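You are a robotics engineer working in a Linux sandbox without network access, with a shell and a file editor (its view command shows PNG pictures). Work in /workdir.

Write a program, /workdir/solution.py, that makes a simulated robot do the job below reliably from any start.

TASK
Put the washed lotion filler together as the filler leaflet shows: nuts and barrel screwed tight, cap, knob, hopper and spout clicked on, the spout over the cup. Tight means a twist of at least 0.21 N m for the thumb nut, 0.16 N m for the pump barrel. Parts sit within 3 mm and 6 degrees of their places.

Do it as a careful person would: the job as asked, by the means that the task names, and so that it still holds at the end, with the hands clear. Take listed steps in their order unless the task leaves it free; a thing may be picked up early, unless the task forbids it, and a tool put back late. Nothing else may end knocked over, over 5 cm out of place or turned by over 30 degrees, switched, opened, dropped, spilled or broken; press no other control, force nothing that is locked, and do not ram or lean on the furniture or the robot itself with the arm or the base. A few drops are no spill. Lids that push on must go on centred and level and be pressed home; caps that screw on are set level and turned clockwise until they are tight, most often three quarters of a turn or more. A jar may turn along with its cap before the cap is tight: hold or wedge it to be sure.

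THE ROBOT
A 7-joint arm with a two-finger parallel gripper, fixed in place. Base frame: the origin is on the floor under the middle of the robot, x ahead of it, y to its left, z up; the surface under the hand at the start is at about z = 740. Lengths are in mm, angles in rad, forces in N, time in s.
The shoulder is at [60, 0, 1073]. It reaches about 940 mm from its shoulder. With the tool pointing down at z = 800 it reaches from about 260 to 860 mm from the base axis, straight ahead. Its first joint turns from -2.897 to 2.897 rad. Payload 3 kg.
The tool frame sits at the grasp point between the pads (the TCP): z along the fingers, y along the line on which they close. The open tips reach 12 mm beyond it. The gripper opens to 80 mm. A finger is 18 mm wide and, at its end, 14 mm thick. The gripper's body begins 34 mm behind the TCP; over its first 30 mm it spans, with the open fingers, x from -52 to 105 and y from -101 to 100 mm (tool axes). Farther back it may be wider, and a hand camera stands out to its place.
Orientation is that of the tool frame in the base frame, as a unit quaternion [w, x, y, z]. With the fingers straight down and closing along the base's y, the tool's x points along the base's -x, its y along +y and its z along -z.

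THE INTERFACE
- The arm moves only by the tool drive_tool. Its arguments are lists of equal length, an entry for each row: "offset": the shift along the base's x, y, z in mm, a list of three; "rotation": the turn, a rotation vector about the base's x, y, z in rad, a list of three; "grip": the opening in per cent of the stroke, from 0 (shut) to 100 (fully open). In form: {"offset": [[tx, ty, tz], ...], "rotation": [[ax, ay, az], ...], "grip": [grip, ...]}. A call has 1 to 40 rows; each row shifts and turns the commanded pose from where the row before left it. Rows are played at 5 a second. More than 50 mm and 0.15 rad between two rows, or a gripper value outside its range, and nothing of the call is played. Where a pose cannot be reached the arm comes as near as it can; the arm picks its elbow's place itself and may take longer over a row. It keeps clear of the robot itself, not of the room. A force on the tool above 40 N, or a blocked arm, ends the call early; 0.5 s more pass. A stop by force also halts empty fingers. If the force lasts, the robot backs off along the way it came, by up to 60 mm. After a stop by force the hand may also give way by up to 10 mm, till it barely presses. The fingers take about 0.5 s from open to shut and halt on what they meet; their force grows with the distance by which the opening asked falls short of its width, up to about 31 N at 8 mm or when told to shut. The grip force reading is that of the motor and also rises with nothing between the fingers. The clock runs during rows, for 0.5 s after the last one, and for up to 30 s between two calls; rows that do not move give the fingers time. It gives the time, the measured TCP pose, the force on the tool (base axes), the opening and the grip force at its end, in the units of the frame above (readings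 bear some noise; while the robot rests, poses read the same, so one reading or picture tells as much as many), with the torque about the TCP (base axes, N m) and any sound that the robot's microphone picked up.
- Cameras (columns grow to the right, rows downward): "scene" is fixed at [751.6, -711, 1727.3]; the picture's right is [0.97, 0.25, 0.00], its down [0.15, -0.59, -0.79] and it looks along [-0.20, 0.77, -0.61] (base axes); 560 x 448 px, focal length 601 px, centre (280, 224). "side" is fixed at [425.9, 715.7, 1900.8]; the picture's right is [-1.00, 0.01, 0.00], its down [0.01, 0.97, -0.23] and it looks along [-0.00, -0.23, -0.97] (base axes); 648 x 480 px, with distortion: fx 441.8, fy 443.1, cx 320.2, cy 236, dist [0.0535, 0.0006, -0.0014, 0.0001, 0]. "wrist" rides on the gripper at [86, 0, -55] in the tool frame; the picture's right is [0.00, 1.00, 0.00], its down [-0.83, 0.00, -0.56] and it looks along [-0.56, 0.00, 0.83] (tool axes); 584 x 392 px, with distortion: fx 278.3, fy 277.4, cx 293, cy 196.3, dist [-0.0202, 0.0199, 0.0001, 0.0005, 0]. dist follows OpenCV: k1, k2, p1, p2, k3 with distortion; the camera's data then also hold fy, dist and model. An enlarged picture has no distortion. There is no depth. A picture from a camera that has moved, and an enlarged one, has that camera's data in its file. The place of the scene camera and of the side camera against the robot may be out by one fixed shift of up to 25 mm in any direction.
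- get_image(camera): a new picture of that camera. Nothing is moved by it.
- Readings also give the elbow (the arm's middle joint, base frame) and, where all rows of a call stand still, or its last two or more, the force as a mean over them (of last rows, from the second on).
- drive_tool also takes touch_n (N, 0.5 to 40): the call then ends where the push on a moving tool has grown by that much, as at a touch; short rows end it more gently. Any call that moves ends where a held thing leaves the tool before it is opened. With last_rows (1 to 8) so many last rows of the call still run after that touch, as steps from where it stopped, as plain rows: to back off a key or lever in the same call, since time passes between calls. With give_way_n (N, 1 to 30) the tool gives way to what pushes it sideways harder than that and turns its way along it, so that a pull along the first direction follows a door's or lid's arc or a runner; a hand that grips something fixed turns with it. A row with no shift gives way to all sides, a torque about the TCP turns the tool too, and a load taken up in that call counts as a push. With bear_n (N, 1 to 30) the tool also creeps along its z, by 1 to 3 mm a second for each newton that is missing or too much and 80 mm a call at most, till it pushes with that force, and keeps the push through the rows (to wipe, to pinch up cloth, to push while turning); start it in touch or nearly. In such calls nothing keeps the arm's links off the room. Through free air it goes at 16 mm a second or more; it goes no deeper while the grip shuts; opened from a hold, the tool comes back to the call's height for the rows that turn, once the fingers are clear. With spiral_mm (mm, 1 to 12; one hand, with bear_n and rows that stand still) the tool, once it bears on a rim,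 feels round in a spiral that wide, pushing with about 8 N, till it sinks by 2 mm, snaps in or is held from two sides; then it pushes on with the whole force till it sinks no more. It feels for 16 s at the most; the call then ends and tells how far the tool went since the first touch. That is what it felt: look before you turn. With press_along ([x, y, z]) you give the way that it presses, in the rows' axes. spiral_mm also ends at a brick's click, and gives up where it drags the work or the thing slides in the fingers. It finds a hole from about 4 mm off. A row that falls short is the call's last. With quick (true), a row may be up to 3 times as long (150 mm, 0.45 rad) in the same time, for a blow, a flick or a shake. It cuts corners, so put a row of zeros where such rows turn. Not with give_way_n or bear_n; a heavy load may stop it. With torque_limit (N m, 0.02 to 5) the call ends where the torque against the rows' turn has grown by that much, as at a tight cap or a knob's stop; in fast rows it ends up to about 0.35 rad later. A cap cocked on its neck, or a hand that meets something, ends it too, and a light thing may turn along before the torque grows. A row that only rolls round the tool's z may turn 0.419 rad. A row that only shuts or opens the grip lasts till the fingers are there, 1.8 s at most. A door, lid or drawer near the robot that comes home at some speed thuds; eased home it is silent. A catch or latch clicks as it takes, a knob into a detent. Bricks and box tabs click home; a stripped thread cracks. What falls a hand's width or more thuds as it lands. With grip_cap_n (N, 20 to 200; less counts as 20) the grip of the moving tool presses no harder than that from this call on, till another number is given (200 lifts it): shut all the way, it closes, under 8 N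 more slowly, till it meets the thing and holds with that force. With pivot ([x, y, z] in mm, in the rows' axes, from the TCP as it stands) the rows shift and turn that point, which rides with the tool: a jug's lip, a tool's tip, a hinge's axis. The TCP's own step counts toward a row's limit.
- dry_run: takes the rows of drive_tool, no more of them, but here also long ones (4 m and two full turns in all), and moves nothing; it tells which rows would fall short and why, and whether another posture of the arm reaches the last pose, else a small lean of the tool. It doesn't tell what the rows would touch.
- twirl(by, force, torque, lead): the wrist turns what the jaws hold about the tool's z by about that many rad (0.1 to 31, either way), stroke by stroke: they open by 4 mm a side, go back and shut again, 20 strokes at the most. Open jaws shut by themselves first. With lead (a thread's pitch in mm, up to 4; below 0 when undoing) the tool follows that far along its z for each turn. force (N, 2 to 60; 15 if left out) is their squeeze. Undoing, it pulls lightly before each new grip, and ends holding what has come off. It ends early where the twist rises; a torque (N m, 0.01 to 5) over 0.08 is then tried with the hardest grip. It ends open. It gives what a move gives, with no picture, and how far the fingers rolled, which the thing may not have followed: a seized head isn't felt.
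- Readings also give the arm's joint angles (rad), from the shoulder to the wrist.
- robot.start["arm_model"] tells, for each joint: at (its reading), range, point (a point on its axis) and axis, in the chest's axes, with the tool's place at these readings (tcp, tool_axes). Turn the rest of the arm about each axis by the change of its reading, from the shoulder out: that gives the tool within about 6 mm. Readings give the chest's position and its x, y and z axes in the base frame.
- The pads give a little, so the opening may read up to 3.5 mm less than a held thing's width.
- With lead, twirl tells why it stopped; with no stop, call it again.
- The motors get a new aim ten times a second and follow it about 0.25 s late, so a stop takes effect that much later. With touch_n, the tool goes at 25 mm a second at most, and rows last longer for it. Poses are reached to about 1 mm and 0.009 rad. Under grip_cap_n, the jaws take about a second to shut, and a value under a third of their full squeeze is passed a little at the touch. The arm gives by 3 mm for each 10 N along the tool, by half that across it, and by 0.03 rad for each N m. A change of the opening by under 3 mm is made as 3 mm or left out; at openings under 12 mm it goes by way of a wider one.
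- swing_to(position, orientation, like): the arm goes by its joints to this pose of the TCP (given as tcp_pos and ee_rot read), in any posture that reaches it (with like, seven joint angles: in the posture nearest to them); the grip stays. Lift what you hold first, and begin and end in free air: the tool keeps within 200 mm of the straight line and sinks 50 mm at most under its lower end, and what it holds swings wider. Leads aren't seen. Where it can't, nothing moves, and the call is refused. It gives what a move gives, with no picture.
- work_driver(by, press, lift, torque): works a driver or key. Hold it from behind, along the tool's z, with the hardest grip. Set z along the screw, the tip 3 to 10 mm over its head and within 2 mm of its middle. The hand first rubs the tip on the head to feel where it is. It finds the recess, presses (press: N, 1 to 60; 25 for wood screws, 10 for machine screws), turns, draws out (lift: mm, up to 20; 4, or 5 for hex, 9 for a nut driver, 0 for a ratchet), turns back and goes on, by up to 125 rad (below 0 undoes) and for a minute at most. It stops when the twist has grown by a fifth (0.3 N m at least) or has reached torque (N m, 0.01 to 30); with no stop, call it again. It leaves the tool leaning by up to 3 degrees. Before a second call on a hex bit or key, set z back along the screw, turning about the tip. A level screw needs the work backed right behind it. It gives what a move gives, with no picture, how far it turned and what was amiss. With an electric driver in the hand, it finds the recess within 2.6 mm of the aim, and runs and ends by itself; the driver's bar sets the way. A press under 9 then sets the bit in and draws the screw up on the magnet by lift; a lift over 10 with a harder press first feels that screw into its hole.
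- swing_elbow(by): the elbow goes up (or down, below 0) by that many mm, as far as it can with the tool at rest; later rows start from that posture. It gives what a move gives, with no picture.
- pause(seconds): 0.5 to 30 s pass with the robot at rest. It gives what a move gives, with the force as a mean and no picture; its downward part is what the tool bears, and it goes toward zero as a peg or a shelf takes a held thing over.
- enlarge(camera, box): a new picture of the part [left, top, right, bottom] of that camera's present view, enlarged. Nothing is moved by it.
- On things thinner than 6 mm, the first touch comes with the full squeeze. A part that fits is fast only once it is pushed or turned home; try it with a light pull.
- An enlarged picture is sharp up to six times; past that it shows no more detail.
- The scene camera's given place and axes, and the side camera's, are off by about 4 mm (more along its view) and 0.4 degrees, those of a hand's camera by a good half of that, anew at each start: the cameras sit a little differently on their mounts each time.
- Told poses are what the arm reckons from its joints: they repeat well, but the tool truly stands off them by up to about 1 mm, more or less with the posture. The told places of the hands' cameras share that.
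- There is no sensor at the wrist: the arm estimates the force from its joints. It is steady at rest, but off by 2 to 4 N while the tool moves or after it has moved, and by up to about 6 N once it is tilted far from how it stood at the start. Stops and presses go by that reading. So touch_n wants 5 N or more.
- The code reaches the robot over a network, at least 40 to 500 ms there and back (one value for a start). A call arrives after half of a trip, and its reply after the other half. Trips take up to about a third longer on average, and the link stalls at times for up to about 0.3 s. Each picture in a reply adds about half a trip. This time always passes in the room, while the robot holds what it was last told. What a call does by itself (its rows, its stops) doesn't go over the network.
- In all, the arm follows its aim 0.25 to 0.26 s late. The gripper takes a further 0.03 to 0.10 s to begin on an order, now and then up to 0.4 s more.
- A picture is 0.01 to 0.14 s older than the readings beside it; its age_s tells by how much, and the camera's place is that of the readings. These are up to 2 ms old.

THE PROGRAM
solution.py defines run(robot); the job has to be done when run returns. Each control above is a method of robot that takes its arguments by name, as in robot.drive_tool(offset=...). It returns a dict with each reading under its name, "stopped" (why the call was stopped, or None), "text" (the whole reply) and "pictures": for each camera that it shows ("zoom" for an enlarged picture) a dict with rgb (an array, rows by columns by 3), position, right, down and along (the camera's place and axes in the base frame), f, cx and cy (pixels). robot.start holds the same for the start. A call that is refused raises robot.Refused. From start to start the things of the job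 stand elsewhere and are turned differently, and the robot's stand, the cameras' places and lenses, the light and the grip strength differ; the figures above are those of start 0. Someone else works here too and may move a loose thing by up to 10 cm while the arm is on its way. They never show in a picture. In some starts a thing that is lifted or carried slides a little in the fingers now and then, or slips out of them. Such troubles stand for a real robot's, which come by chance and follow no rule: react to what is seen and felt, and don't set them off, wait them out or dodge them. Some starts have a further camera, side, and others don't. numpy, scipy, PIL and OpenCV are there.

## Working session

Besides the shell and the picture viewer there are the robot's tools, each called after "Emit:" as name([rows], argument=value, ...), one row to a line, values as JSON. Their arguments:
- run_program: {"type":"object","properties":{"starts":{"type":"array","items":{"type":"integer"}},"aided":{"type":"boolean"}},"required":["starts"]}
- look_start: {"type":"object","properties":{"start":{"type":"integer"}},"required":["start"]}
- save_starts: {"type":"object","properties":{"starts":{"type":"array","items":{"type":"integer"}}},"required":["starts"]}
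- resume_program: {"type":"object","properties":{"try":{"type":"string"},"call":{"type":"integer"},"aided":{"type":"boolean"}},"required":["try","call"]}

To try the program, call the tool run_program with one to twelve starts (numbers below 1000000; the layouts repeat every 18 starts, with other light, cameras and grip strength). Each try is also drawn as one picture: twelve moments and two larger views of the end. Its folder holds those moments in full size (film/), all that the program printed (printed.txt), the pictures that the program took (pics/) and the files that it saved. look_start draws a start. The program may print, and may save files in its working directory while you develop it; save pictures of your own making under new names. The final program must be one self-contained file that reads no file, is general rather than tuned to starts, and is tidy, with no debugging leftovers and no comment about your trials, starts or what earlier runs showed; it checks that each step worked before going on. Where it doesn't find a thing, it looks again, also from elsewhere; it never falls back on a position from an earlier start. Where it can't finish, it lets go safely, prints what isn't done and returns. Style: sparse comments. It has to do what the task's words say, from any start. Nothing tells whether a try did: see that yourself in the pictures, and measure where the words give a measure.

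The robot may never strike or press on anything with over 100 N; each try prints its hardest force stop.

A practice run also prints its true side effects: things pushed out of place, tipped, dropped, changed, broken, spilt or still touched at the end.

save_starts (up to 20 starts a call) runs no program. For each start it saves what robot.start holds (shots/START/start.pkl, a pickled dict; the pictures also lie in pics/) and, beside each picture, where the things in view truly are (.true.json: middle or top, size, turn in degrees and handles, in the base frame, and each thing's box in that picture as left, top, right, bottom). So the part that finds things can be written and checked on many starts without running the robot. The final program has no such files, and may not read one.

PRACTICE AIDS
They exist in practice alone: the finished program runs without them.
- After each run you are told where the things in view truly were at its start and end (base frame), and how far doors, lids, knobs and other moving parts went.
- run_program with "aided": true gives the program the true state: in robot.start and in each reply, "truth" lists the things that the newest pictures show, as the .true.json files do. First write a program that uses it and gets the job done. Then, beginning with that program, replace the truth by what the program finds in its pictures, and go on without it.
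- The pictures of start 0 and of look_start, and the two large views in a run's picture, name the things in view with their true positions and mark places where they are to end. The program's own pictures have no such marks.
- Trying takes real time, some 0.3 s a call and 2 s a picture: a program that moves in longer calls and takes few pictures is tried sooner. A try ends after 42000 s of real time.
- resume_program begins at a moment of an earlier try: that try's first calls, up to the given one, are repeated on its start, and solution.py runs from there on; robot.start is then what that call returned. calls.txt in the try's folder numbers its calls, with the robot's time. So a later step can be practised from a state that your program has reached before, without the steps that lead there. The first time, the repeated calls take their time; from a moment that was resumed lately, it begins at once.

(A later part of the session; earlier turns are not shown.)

```bash
cd /workdir; ls -la . src dev runs | head -150; wc -l src/* dev/*.py
```

```text
.:
total 92
drwxr-xr-x  8 agent agent  4096 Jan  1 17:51 .
drwxr-xr-x 22 root  root   4096 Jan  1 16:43 ..
drwxr-xr-x  2 agent agent  4096 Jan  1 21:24 dev
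-rw-r--r--  1 agent agent   769 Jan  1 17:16 mont.py
drwxr-xr-x  2 agent agent  4096 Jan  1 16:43 pics
drwxr-xr-x 38 agent agent  4096 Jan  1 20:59 runs
drwxr-xr-x 20 agent agent  4096 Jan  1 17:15 shots
-rw-r--r--  1 agent agent 46587 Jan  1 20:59 solution.py
drwxr-xr-x  2 agent agent  4096 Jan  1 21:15 src
drwxr-xr-x  3 agent agent  4096 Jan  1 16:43 start0
-rw-r--r--  1 agent agent   853 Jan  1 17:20 tab.py

dev:
total 100
drwxr-xr-x 2 agent agent 4096 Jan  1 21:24 .
drwxr-xr-x 8 agent agent 4096 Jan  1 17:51 ..
-rw-r--r-- 1 agent agent  813 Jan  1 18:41 build.py
-rw-r--r-- 1 agent agent 2102 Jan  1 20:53 c2.py
-rw-r--r-- 1 agent agent 2678 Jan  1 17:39 collect.py
-rw-r--r-- 1 agent agent 6135 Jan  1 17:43 dims.py
-rw-r--r-- 1 agent agent 3434 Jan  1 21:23 dv.py
-rw-r--r-- 1 agent agent 1627 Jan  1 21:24 findtest.py
-rw-r--r-- 1 agent agent 1386 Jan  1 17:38 handfit.py
-rw-r--r-- 1 agent agent 4005 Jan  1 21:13 harness.py
-rw-r--r-- 1 agent agent  713 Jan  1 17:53 layouts.py
-rw-r--r-- 1 agent agent 2993 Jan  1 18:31 lib1.py
-rw-r--r-- 1 agent agent 2005 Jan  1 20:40 lib2.py
-rw-r--r-- 1 agent agent  642 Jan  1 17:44 mounts.pkl
-rw-r--r-- 1 agent agent 2584 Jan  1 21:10 mounts2.pkl
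-rwxr-xr-x 1 agent agent  230 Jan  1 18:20 p.sh
-rw-r--r-- 1 agent agent   90 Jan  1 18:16 sheet.py
-rw-r--r-- 1 agent agent 1423 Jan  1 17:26 x0.py
-rw-r--r-- 1 agent agent 4848 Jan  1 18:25 x1.py
-rw-r--r-- 1 agent agent  817 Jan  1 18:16 x2.py
-rw-r--r-- 1 agent agent 3596 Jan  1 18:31 x3.py
-rw-r--r-- 1 agent agent 6229 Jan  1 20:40 x4.py

runs:
total 152
drwxr-xr-x 38 agent agent 4096 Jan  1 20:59 .
drwxr-xr-x  8 agent agent 4096 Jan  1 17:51 ..
drwxr-xr-x  4 agent agent 4096 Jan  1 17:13 001_start0
drwxr-xr-x  4 agent agent 4096 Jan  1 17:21 003_start1
drwxr-xr-x  4 agent agent 4096 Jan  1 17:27 004_start0
drwxr-xr-x  4 agent agent 4096 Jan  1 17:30 005_start0
drwxr-xr-x  4 agent agent 4096 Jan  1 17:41 006_start0
drwxr-xr-x  4 agent agent 4096 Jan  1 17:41 006_start12
drwxr-xr-x  4 agent agent 4096 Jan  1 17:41 006_start5
drwxr-xr-x  4 agent agent 4096 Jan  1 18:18 007_start0
drwxr-xr-x  4 agent agent 4096 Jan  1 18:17 008_start0
drwxr-xr-x  4 agent agent 4096 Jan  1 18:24 009_start0
drwxr-xr-x  4 agent agent 4096 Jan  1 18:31 010_start0
drwxr-xr-x  4 agent agent 4096 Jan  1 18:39 011_start0
drwxr-xr-x  4 agent agent 4096 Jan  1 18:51 012_start0
drwxr-xr-x  4 agent agent 4096 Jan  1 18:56 013_start0
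drwxr-xr-x  4 agent agent 4096 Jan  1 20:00 014_start0
drwxr-xr-x  4 agent agent 4096 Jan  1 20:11 015_start0
drwxr-xr-x  3 agent agent 4096 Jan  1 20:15 016_start0
drwxr-xr-x  4 agent agent 4096 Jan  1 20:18 017_start0
drwxr-xr-x  4 agent agent 4096 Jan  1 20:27 018_start0
drwxr-xr-x  4 agent agent 4096 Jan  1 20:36 019_start0
drwxr-xr-x  4 agent agent 4096 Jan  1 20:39 020_start0
drwxr-xr-x  4 agent agent 4096 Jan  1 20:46 021_start0
drwxr-xr-x  4 agent agent 4096 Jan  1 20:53 022_start19
drwxr-xr-x  4 agent agent 4096 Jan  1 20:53 022_start27
drwxr-xr-x  4 agent agent 4096 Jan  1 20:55 023_start18
drwxr-xr-x  4 agent agent 4096 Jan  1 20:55 023_start20
drwxr-xr-x  4 agent agent 4096 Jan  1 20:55 023_start21
drwxr-xr-x  4 agent agent 4096 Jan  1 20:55 023_start23
drwxr-xr-x  4 agent agent 4096 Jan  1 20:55 023_start24
drwxr-xr-x  4 agent agent 4096 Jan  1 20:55 023_start26
drwxr-xr-x  4 agent agent 4096 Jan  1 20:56 023_start30
drwxr-xr-x  4 agent agent 4096 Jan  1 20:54 023_start31
drwxr-xr-x  4 agent agent 4096 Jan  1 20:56 023_start33
drwxr-xr-x  4 agent agent 4096 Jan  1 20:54 023_start35
drwxr-xr-x  4 agent agent 4096 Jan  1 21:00 024_start31
drwxr-xr-x  4 agent agent 4096 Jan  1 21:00 024_start35

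src:
total 80
drwxr-xr-x 2 agent agent  4096 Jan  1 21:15 .
drwxr-xr-x 8 agent agent  4096 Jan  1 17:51 ..
-rw-r--r-- 1 agent agent  2210 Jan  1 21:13 00_head.py
-rw-r--r-- 1 agent agent  6656 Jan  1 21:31 10_shape.py
-rw-r--r-- 1 agent agent  5693 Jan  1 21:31 20_parts.py
-rw-r--r-- 1 agent agent  9859 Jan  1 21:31 30_fit.py
-rw-r--r-- 1 agent agent  7053 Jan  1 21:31 35_find.py
-rw-r--r-- 1 agent agent  9720 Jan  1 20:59 40_arm.py
-rw-r--r-- 1 agent agent 11103 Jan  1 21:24 50_scene.py
-rw-r--r-- 1 agent agent  4213 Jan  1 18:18 60_hands.py
    92 src/00_head.py
   146 src/10_shape.py
   126 src/20_parts.py
   201 src/30_fit.py
   111 src/35_find.py
   192 src/40_arm.py
   201 src/50_scene.py
    79 src/60_hands.py
    16 dev/build.py
    32 dev/c2.py
    46 dev/collect.py
    93 dev/dims.py
    51 dev/dv.py
    21 dev/findtest.py
    22 dev/handfit.py
    61 dev/harness.py
    16 dev/layouts.py
    40 dev/lib1.py
    34 dev/lib2.py
     2 dev/sheet.py
    28 dev/x0.py
    70 dev/x1.py
    17 dev/x2.py
    53 dev/x3.py
    91 dev/x4.py
  1841 total
```

```bash
cd /workdir; cat src/00_head.py src/10_shape.py
```

```text
"""Assemble the hand lotion filler in the order of its leaflet.

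Every part is found by fitting its known shape to pictures of the wrist camera, gripped where
a model of the hand and arm has room, measured again in the fingers, and set down by feel.
"""
import functools
import itertools

import cv2
import numpy as np
from scipy.spatial import ConvexHull
from scipy.spatial.transform import Rotation

TABLE = 740.0
TRAY = TABLE + 5.0
EX, EY, EZ = np.eye(3)


class Failed(Exception):
    """A step did not work out."""


# ---------------------------------------------------------------- geometry

def unit(v):
    v = np.asarray(v, float)
    return v / np.maximum(np.linalg.norm(v, axis=-1, keepdims=True), 1e-12)


def rot(v):
    return Rotation.from_rotvec(np.asarray(v, float)).as_matrix()


def rotvec(R):
    return Rotation.from_matrix(R).as_rotvec()


def pose(p=(0, 0, 0), R=np.eye(3)):
    T = np.eye(4)
    T[:3, :3], T[:3, 3] = R, p
    return T


def inv(T):
    return pose(-T[:3, :3].T @ T[:3, 3], T[:3, :3].T)


def apply(T, points):
    return np.asarray(points, float) @ T[:3, :3].T + T[:3, 3]


def shifted(T, d):
    return pose(T[:3, 3] + d, T[:3, :3])


def turned(T, w, about=None):
    """T turned by the rotation vector w about a point (its own origin by default)."""
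    c = T[:3, 3] if about is None else np.asarray(about, float)
    R = rot(w)
    return pose(c + R @ (T[:3, 3] - c), R @ T[:3, :3])


def heading(angle):
    return np.array([np.cos(angle), np.sin(angle), 0.0])


def bearing(v):
    return float(np.arctan2(v[1], v[0]))


def wrap(angle):
    return (angle + np.pi) % (2 * np.pi) - np.pi


def angle_between(a, b):
    return float(np.arctan2(np.linalg.norm(np.cross(a, b)), np.dot(a, b)))


def swing(a, b):
    """The shortest rotation vector that takes direction a to direction b."""
    return unit(np.cross(a, b)) * angle_between(a, b)


def across(axis):
    u = unit(np.cross(axis, EX if abs(axis[0]) < 0.9 else EY))
    return u, np.cross(axis, u)


def fingers_down(yaw, lean=0.0):
    """Tool axes with the camera looking towards yaw; lean > 0 swings the fingertips that way."""
    return rot(EZ * yaw) @ rot(-EY * lean) @ np.diag([-1.0, 1.0, -1.0])

# ---------------------------------------------------------------- shapes

SIDES = 20


class Shape:
    """A part as convex solids (for hiding and clearance) and as edges (for fitting).

    An edge of negative weight is the bright streak along a polished tube.
    """

    def __init__(self, tint="grey"):
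        self.tint, self.tints, self.bore = tint, [], 0.0
        self.faces = np.zeros((0, SIDES + 2, 4))
        self.skin = np.zeros((0, 3))
        self.edges = np.zeros((0, 7))
        self.limbs = []

    def paint(self, tint):
        self.tint = tint
        return self

    def _solid(self, normals, through, skin):
        self.tints.append(self.tint)
        planes = np.c_[normals, -np.sum(normals * through, axis=1)]
        self.faces = np.concatenate([self.faces, np.resize(planes, (1, SIDES + 2, 4))])
        self.skin = np.concatenate([self.skin, skin])
        return self

    def line(self, a, b, weight=1.0, step=3.0):
        a, b = np.asarray(a, float), np.asarray(b, float)
        n = int(np.clip(np.linalg.norm(b - a) / step + 0.37, 3, 36))
        t = (np.arange(n)[:, None] + 0.5) / n
        rows = np.c_[a + t * (b - a), np.tile(unit(b - a), (n, 1)), np.full(n, weight)]
        self.edges = np.concatenate([self.edges, rows])
        return self

    def ring(self, centre, r, axis=EZ, weight=1.0):
        u, v = across(axis)
        n = 20 if r < 6.7 else 32 if r < 13.3 else 48
        t = np.arange(n)[:, None] * 2 * np.pi / n
        rows = np.c_[centre + r * (np.cos(t) * u + np.sin(t) * v), np.cos(t) * v - np.sin(t) * u, np.full(n, weight)]
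        self.edges = np.concatenate([self.edges, rows])
        return self

    def outline(self, corners, weight=1.0):
        for a, b in zip(corners, corners[1:] + corners[:1]):
            self.line(a, b, weight)
        return self

    def cone(self, a, b, ra, rb, weight=1.0):
        a, b = np.asarray(a, float), np.asarray(b, float)
        axis, length = unit(b - a), np.linalg.norm(b - a)
        u, v = across(axis)
        t = np.arange(SIDES)[:, None] * 2 * np.pi / SIDES
        out = np.cos(t) * u + np.sin(t) * v
        normals = np.vstack([unit(out * length + axis * (ra - rb)), -axis, axis])
        through = np.vstack([a + out * ra * np.cos(np.pi / SIDES), a, b])
        skin = [a + s * (b - a) + out[::1 if ra + rb > 16 else 4] * (ra + s * (rb - ra))
                for s in np.linspace(0, 1, int(length / 7) + 2)]
        if weight and length > 2.2:
            self.limbs.append((a, b, ra, rb, weight))
        return self._solid(normals, through, np.vstack(skin + [a, b]))

    def box(self, low, high, T=np.eye(4), weight=0.0):
        low, high = np.asarray(low, float), np.asarray(high, float)
        axes = [np.linspace(a, b, int((b - a) / 8) + 2) for a, b in zip(low, high)]
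        grid = np.stack(np.meshgrid(*axes, indexing="ij"), -1).reshape(-1, 3)
        grid = grid[np.any((grid == low) | (grid == high), axis=1)]
        if weight:
            corners = [(low[0], low[1]), (high[0], low[1]), (high[0], high[1]), (low[0], high[1])]
            self.outline([(x, y, high[2]) for x, y in corners], weight)
            self.outline([(x, y, low[2]) for x, y in corners], weight * 0.3)
            if high[2] - low[2] > 12:
                for x, y in corners:
                    self.line((x, y, low[2]), (x, y, high[2]), weight)
        normals = np.vstack([-np.eye(3), np.eye(3)]) @ T[:3, :3].T
        return self._solid(normals, apply(T, [low] * 3 + [high] * 3), apply(T, grid))

    def lathe(self, profile, at=(0, 0), limbs=1.0):
        """A body of revolution from rows of (radius, height, weight of the ring there)."""
        for (r0, z0, _), (r1, z1, _) in zip(profile, profile[1:]):
            if z1 > z0:
                self.cone((*at, z0), (*at, z1), r0, r1, limbs)
        for r, z, weight in profile:
            if weight:
                self.ring(np.array([*at, z]), r, weight=weight)
        return self

    def contour(self, eye):
        """Edge points, tangents and weights, with the outlines of round sides seen from eye."""
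        sides = Shape()
        for a, b, ra, rb, weight in self.limbs:
            axis, length = unit(b - a), np.linalg.norm(b - a)
            h = (eye - a) @ axis
            out = eye - a - h * axis
            c = (ra + (rb - ra) * h / length) / max(np.linalg.norm(out), 1e-6)
            if abs(c) < 0.98:
                out = unit(out)
                side = np.sqrt(1 - c * c) * np.cross(axis, out)
                for d in (c * out + side, c * out - side):
                    sides.line(a + ra * d, b + rb * d, weight if weight > 0 else 0.2, step=2.0)
                if weight < 0:
                    sides.line(a + ra * out, b + rb * out, weight, step=2.0)
        return np.concatenate([self.edges, sides.edges])

    def crossings(self, points, eye, grow=-0.25):
        """For each solid, the share of each point's way to eye at which it leaves the solid, or 0."""
        shares = np.zeros((len(self.faces), len(points)))
        for k, planes in enumerate(self.faces):
            at = points @ planes[:, :3].T + planes[:, 3] - grow
            end = planes[:, :3] @ eye + planes[:, 3] - grow
            t = at / np.where(at == end, 1e-9, at - end)
            enter = np.where(at > 0, np.where(end > 0, 2.0, t), 0.0).max(axis=1)
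            leave = np.where((at <= 0) & (end > 0), t, 1.0).min(axis=1)
            shares[k] = leave * (enter < leave)
        return shares

    def hides(self, points, eye, grow=-0.25):
        return self.crossings(points, eye, grow).any(axis=0)

    def hull(self):
        return ConvexHull(self.skin).equations

    def middle(self):
        return (self.skin.min(axis=0) + self.skin.max(axis=0)) / 2

    def balance(self):
        return self.skin.mean(axis=0)

    def rested(self, T, floor):
        """The pose T tipped onto the side that is under its middle, and set down at the height floor."""
        normals = self.hull[:, :3]
        side = normals[np.argmax(normals @ T[2, :3] / (normals @ self.balance + self.hull[:, 3]))]
        T = turned(T, swing(T[:3, :3] @ side, -EZ), apply(T, self.middle))
        return shifted(T, EZ * (floor - apply(T, self.skin)[:, 2].min()))

    def distance(self, points):
        """A lower bound on each point's distance from the shape, below zero inside it."""
        flat = self.faces.reshape(-1, 4).astype(np.float32)
        d = flat[:, :3] @ np.asarray(points, np.float32).T + flat[:, 3:]
        return d.reshape(len(self.faces), SIDES + 2, -1).max(axis=1).min(axis=0)
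```

```bash
cd /workdir; cat src/20_parts.py src/30_fit.py
```

```text
# ---------------------------------------------------------------- the parts (mm; origin under the middle, z up)

STUD_X, PORT_X, ROW_Y = 100.0, 55.0, 40.0
RING = np.array([55.0, -35.0])
PLATE = 11.0
SOCKET = np.array([0.0, 10.0, 5.0])


def base_shape():
    s = Shape("white").box([-125, -75, 0], [125, 75, 9.4])
    s.outline([(-124.4, -74.4, 9.7), (124.4, -74.4, 9.7), (124.4, 74.4, 9.7), (-124.4, 74.4, 9.7)], 0.4)
    s.outline([(-100, -60, 11.1), (0, -60, 11.1), (0, -30, 11.1), (-100, -30, 11.1)])
    for x in (-STUD_X, STUD_X):
        s.lathe([(4, 10, 0), (4, 73.5, 0.3), (2.75, 75, 0.6)], (x, ROW_Y))
    return s.ring(np.array([*RING, 14.0]), 27.5, weight=0.2).ring(np.array([*RING, 14.0]), 30, weight=0.2)


def strip_shape(tint, height, holes):
    s = Shape(tint).box([-115, -25, 0], [115, 25, height], weight=1.0)
    for x, r in holes:
        for side in {x, -x}:
            s.ring(np.array([side, 0, height]), r)
    return s


def cover_shape():
    s = strip_shape("white", 10.4, [(STUD_X, 4.6)])
    for tint, x, r, top in (("green", -PORT_X, 12, 22.5), ("grey", 0, 14.1, 22.5), ("gold", PORT_X, 8, 26.5)):
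        s.paint(tint).lathe([(r, 10.4, 0.5), (r, top - 1.2, 0.3), (r - 1, top, 0.3), (3.7, top, 1)], (x, 0))
    return s


def barrel_shape():
    s = Shape().lathe([(18.7, 0, 1), (18.7, 16, 0)])
    s.bore = 16.3
    s.paint("cream").lathe([(19, 16, 1), (19, 94.3, 0.7), (15.7, 95, 0.3), (14.4, 93.8, 0.5)])
    for z in range(28, 79, 10):
        s.ring(EZ * z, 19.05, weight=0.4)
    return s.ring(np.zeros(3), 15.2, weight=0.5)


def spout_shape():
    s = Shape("brass").lathe([(12, 0, 1), (12, 30.1, 1), (4.8, 34.6, 0.3)], limbs=1.5)
    s.balance = np.array([0, -14, 25.0])
    s.ring(np.zeros(3), 8.6, weight=0.4).paint("grey")
    quarter = np.linspace(0, np.pi / 2, 4)
    path = [(0, 0, 34.6)] + [(0, 12.5 * (np.cos(t) - 1), 49.6 + 12.5 * np.sin(t)) for t in quarter]
    path += [(0, -62.5 - 12.5 * np.sin(t), 49.6 + 12.5 * np.cos(t)) for t in quarter] + [(0, -75, 36)]
    for a, b in zip(path, path[1:]):
        s.cone(a, b, 4.5, 4.5, -1.5)
    return s.ring(np.array([0, -75, 36.0]), 4.5)


def tray_shape():
    s = Shape().box([-142, -157, -2], [142, 157, 3])
    s.skin = s.skin[:0]
    for side in (1, -1):
        T = pose(R=np.diag([side, side, 1.0]))
        s.box([142, -160, 8.5], [145, 160, 9], T).box([-145, 157, 8.5], [145, 160, 9], T)
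        for x, y in ((144.6, 159.5), (141.7, 156.6)):
            s.line((side * x, -148, 9.3), (side * x, 148, 9.3)).line((-133, side * y, 9.3), (133, side * y, 9.3))
    return s


def rack_shape():
    """The pegs and the piston's socket on one of the trays."""
    s = Shape()
    for at, r, top in (((92, 114), 7.5, 19), ((-92, 110), 11, 18), (SOCKET[:2], 17, 13)):
        s.lathe([(r, 5, 0), (r, top, 1)], at)
    return s


def lathe(tint, *profile):
    return Shape(tint).lathe(profile)


SHAPES = {
    "base": base_shape(),
    "block": strip_shape("white", 28, [(STUD_X, 4.7), (PORT_X, 12), (0, 6.9)]),
    "valve": lathe("blue", (10.3, 0, 0), (11.3, 2, 0.6), (11.3, 7, 1), (6, 9, 1), (6, 28, 0.6), (5.1, 29, 0.6)),
    "gasket": strip_shape("red", 4.1, [(STUD_X, 4.6), (PORT_X, 7.9), (0, 7.9)]),
    "cover": cover_shape(),
    "nut": lathe("black", (10, 0, 0), (10, 5, 0), (14.7, 5.3, 0.3), (14.7, 16, 0.3), (14.25, 17, 0.8), (4.4, 17, 1.5)),
    "barrel": barrel_shape(),
    "piston": lathe("grey", (14, 0, 0.3), (14, 18.7, 1), (5, 18.7, 0.3), (5, 133.8, 0.5), (3.8, 135, 1)),
    "cap": lathe("black", (22.5, 0, 1), (22.5, 17, 0.6), (21.6, 18, 0.6), (5.75, 18, 1.5)),
    "collar": lathe("gold", (12, 0, 1), (12, 16.1, 1), (6.35, 16.1, 1)),
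    "knob": lathe("red", (10, 0, 0.2), (10, 11.4, 0), (16, 11.4, 1), (16, 23.4, 1), (13.25, 27, 1)),
    "cup": lathe("grey", (25.5, 0, 1), (25.9, 22, 1), (23.8, 22, 1)),
    "spout": spout_shape(),
    "hopper": lathe("green", (16, 0, 1), (16, 16, 0)).paint("grey").lathe([(16, 16, 1), (29, 42, 0), (29, 110, 1), (27.8, 110, 1)]),
    "lid": lathe("green", (27, 0, 0), (27, 7, 0), (29.5, 7, 0.5), (29.5, 10.3, 1), (9, 14, 0.6), (9, 29, 0.6), (8, 30, 0.6)),
    "tray": tray_shape(),
    "rack": rack_shape(),
}
STRIPS = ("block", "gasket", "cover")
# How many turns about its axis leave a part looking the same; the round ones are tried in 24.
SYMMETRY = {**dict.fromkeys(SHAPES, 24), "base": 1, "cover": 1, "spout": 1, "block": 2, "gasket": 2, "tray": 2}

# The hand in tool axes: low corner, high corner, pitch about the box's middle.
HAND = [((-21, -102, -52), (21, 102, -35), 0), ((-25, -103, -70), (25, 103, -52), 0),
        ((-29, -103, -88), (29, 103, -70), 0), ((-32, -103, -127), (32, 103, -88), 0),
        ((-44, -44, -165), (44, 44, -102), 0), ((-32, -105, -150), (32, 105, -100), 0),
        ((-53, -17, -89), (-25, 17, -46), 0), ((81, -13, -79), (107, 13, -53), -0.6),
        ((27, -6, -87), (93, 6, -75), -0.44)]
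FINGER = [((-9, 0, -7), (9, 14.5, 10)), ((-10.5, 7, -13), (10.5, 19, -5)),
          ((-10.5, 10, -22), (10.5, 25, -13)), ((-10.5, 1, -40), (10.5, 27, -22))]


def finger_shape(opening):
    s = Shape()
    for side in (1, -1):
        for low, high in FINGER:
            s.box(low, high, pose([0, side * opening / 2, 0], np.diag([side, side, 1.0])))
    return s


def pad_shape(opening):
    """The edges of the finger pads that the wrist camera sees."""
    s = Shape()
    for side in (1, -1):
        for a, b in (((8.5, 9.4, -5.8), (8.5, 9.4, 7.7)), ((8.5, 3, 8.7), (8.5, 12, 8.7)),
                     ((-8.5, 3, -6.8), (-8.5, 7, -6.8)), ((7.5, 8.05, -6.8), (-7.5, 8.05, -6.8))):
            s.line(*(np.array([x, side * (opening / 2 + y), z + 1.3]) for x, y, z in (a, b)), step=0.7)
    return s

# ---------------------------------------------------------------- fitting shapes to pictures

LINEAR = (((np.arange(256) + 14) / 269) ** 2.4).astype(np.float32)


class View:
    """One undistorted picture of the wrist camera, with the tool pose at which it was taken."""

    def __init__(self, picture, tool, mount, opening):
        self.rgb = np.ascontiguousarray(picture["rgb"])
        self.f = float(picture["f"])
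        self.centre = np.array([picture["cx"], picture["cy"]], float) - 0.5
        self.size = np.array(self.rgb.shape[1::-1])
        self.tool, self.mount, self.opening = tool, mount, opening
        self.light = cv2.GaussianBlur(LINEAR[self.rgb], (0, 0), 0.9)

    @property
    def camera(self):
        return self.tool @ self.mount

    def project(self, points):
        v = apply(inv(self.camera), points)
        return self.centre + self.f * v[..., :2] / np.maximum(v[..., 2:], 1e-3)

    def scale(self, point):
        """Pixels per millimetre at a point."""
        return self.f / max(apply(inv(self.camera), point)[2], 20.0)

    def inside(self, pixels, margin=2):
        return np.all((pixels > margin) & (pixels < self.size - 1 - margin), axis=-1)

    def rays(self, pixels):
        pixels = np.asarray(pixels, float)
        v = np.concatenate([(pixels - self.centre) / self.f, np.ones(pixels.shape[:-1] + (1,))], -1)
        return v @ self.camera[:3, :3].T

    def on_plane(self, pixels, z):
        eye, d = self.camera[:3, 3], self.rays(pixels)
        return eye + d * (z - eye[2]) / np.minimum(d[..., 2:], -1e-3)

    def hidden(self, points, others=(), fingers=True):
        eye = self.camera[:3, 3]
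        hidden = ~self.inside(self.project(points))
        blockers = [(shape, T, 0.6) for shape, T in others]
        if fingers:
            blockers.append((finger_shape(round(self.opening)), self.tool, 0.8))
        for shape, T, grow in blockers:
            back = inv(T)
            hidden |= shape.hides(apply(back, points), apply(back, eye), grow)
        return hidden


def sample(image, pixels):
    """Bilinear samples of an image at an array of pixel places."""
    flat = np.ascontiguousarray(pixels, np.float32).reshape(-1, 2)
    n = len(flat)
    if not n:
        return np.zeros(pixels.shape[:-1] + image.shape[2:], image.dtype)
    grid = np.resize(flat, (n // 512 + 1, 512, 2))
    out = cv2.remap(image, grid, None, cv2.INTER_LINEAR, borderMode=cv2.BORDER_REPLICATE)
    return out.reshape((-1,) + image.shape[2:])[:n].reshape(pixels.shape[:-1] + image.shape[2:])


class Trace:
    """The visible edge points of a shape in one view, and the picture's edges next to them."""

    def __init__(self, view, shape, T, others=(), fingers=True):
        self.view = view
        eye = apply(inv(T), view.camera[:3, 3])
        rows = shape.contour(eye)
        rows = rows[~shape.hides(rows[:, :3], eye)]
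        self.total = np.abs(rows[:, 6]).sum()
        rows = rows[~view.hidden(apply(T, rows[:, :3]), others, fingers)]
        self.points, self.weight, self.streak = rows[:, :3], np.abs(rows[:, 6]), rows[:, 6] < 0
        self.pixels = view.project(apply(T, self.points))
        self.along = unit(view.project(apply(T, self.points + 0.1 * rows[:, 3:6])) - self.pixels)
        self.normal, self.stride = self.along[:, ::-1] * [1, -1], np.where(self.streak, 3.0, 1.0)
        self.scale = view.scale(apply(T, shape.edges[:, :3].mean(axis=0)))

    def profile(self, reach):
        """Slope of the light, and its contrast, along each normal from -reach to reach strides."""
        s = np.arange(-reach - 1, reach + 2)[None, :, None, None] * self.stride[:, None, None, None]
        t = np.array([-2.0, 0.0, 2.0])[None, None, :, None]
        places = self.pixels[:, None, None] + s * self.normal[:, None, None] + t * self.along[:, None, None]
        light = sample(self.view.light, places).mean(axis=2)
        slope = (light[:, 2:] - light[:, :-2]) / 2
        level = light[:, 1:-1] * 0.7 + light[:, 1:-1].mean(axis=-1, keepdims=True) * 0.3 + 0.004
        slope, contrast = np.linalg.norm(slope, axis=-1), 56 * np.linalg.norm(slope / level ** 0.78, axis=-1)
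        if self.streak.any():
            beside = np.array([-4.0, -1.3, 0, 1.3, 4.0])[:, None] * self.scale * self.normal[self.streak, None, None]
            light = np.log(sample(self.view.light, places[self.streak, 1:-1, 1:2] + beside).mean(axis=-1) + 0.02)
            slope[self.streak] = light @ [-0.5, 0.33, 0.34, 0.33, -0.5]
            contrast[self.streak] = 25 * (light[..., 1:4].mean(axis=-1) - light[..., [0, 4]].max(axis=-1))
        return slope, contrast

    def search(self, reach):
        """Keep the three best edges within reach (pixels) of each point."""
        reach = int(np.ceil(reach)) + 1
        g, contrast = self.profile(reach)
        left, mid, right = g[:, :-2], g[:, 1:-1], g[:, 2:]
        peak = np.where((mid > left) & (mid >= right) & (contrast[:, 1:-1] > 1.5), contrast[:, 1:-1], 0.0)
        fine = 0.5 * (left - right) / np.minimum(left - 2 * mid + right, -1e-9)
        place = np.arange(1 - reach, reach) + np.clip(fine, -0.5, 0.5)
        best = np.argsort(-peak, axis=1)[:, :3]
        strength = np.take_along_axis(peak, best, 1)
        self.found = np.take_along_axis(place, best, 1)
        self.trust = strength / (strength + 4) * np.sqrt(strength / np.maximum(strength[:, :1], 1e-6))

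    def offsets(self, T):
        moved = self.view.project(apply(T, self.points))
        return np.sum((moved - self.pixels) * self.normal, axis=1) / self.stride

    def match(self, offsets, width):
        """Each point's miss to its likeliest edge, and the weight of that match."""
        miss = self.found - offsets[:, None]
        likely = self.trust / (1 + (miss / width) ** 2) ** 2
        k = np.argmax(likely, axis=1)[:, None]
        return np.take_along_axis(miss, k, 1)[:, 0], np.take_along_axis(likely, k, 1)[:, 0] * self.weight


def settle(traces, offsets_at, slack, start, width, rounds=4):
    """Robust Gauss-Newton on parameters x, each held to zero as tightly as its slack says."""
    x, slack = np.array(start, float), np.asarray(slack, float)
    free = np.flatnonzero(slack > 0)
    here = offsets_at(x)
    steps = np.minimum(slack, 1.0) * 1e-3
    slopes = [offsets_at(x + steps[k] * np.eye(len(x))[k]) for k in free]
    J = [np.stack([(s[i] - here[i]) / steps[k] for k, s in zip(free, slopes)], 1) for i in range(len(traces))]
    dx = np.zeros(len(free))
    for _ in range(rounds):
        H, g = np.diag(1 / slack[free] ** 2), -(x[free] + dx) / slack[free] ** 2
        for trace, at, j in zip(traces, here, J):
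            miss, weight = trace.match(at + j @ dx, max(width * trace.scale, 0.8))
            weight = weight * 0.25 / (1 + (0.12 * trace.scale) ** 2)
            H, g = H + (j.T * weight) @ j, g + j.T @ (weight * miss)
        dx = dx + np.linalg.solve(H, g)
    x[free] += dx
    return x


class Fit:
    def __init__(self, T, score, seen):
        self.T, self.score, self.seen = T, score, seen


def nudge(T, x, centre, axes=np.eye(3)):
    return shifted(turned(T, axes @ x[3:6], centre), axes @ x[:3])


def judge(shape, T, views, others=(), tolerance=0.45):
    """The share of the shape's visible edges that the pictures bear out, and how much is visible."""
    hit = count = total = 0.0
    for view in views:
        trace = Trace(view, shape, T, others)
        total += trace.total
        if len(trace.points):
            width = max(tolerance * trace.scale, 1.45)
            trace.search(2 * width)
            near = np.exp(-0.5 * (trace.found / width) ** 2) * np.minimum(trace.trust / 0.55, 1.0)
            hit += near.max(axis=1) @ trace.weight
            count += trace.weight.sum()
    return Fit(T, hit / max(count, 12.0), count / max(total, 1e-6))


def fit_shape(shape, T, views, slack, others=(), reach=(3.0, 1.5, 0.8, 0.5), axes=np.eye(3), centre=None):
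    """Refine the pose T; slack says how far it may shift (mm) and turn (rad) along axes."""
    centre = apply(T, shape.edges[:, :3].mean(axis=0)) if centre is None else centre
    x = np.zeros(6)
    for r in reach:
        traces = [Trace(view, shape, nudge(T, x, centre, axes), others) for view in views]
        traces = [t for t in traces if len(t.points) > 5]
        if not traces:
            break
        for t in traces:
            t.search(max(1.3 * r * t.scale, 2.5))
        x = settle(traces, lambda x: [t.offsets(nudge(T, x, centre, axes)) for t in traces], slack, x, 0.6 * r)
    return judge(shape, nudge(T, x, centre, axes), views, others)



def calibrate(mount, shape, T, views, pads):
    """Correct the camera's mount, which all views share, by views of one shape and of the finger pads."""
    first, tools = mount.copy(), [view.tool for view in views]
    slack = np.r_[[3.0] * 3, [0.005] * 3, 5, 5, 0.4, 0, 0, 0.02, ([0.3] * 3 + [0.0006] * 3) * len(views)]
    x = np.zeros(len(slack))

    def poses(x):
        mount[:] = nudge(first, x[:6], first[:3, 3])
        strays = [tool @ inv(nudge(tool, d, tool[:3, 3])) for tool, d in zip(tools, x[12:].reshape(-1, 6))]
        return [stray @ nudge(T, x[6:12], T[:3, 3]) for stray in strays] + [view.tool for view in pads]

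    for r in (5, 3, 2, 1.2, 0.8, 0.5, 0.35):
        at = poses(x)
        traces = [Trace(view, shape, place) for view, place in zip(views, at)]
        traces += [Trace(view, pad_shape(view.opening), view.tool, fingers=False) for view in pads]
        for t in traces:
            t.search(max(1.3 * r * t.scale, 2.5))
        x = settle(traces, lambda x: [t.offsets(place) for t, place in zip(traces, poses(x))],
                   slack * ((np.arange(len(x)) < 12) | (r < 1.5)), x, 0.6 * r)
    scores = [judge(shape, place, [view]).score for view, place in zip(views, poses(x))]
    return Fit(nudge(T, x[6:12], T[:3, 3]), min(scores), 1.0)
```

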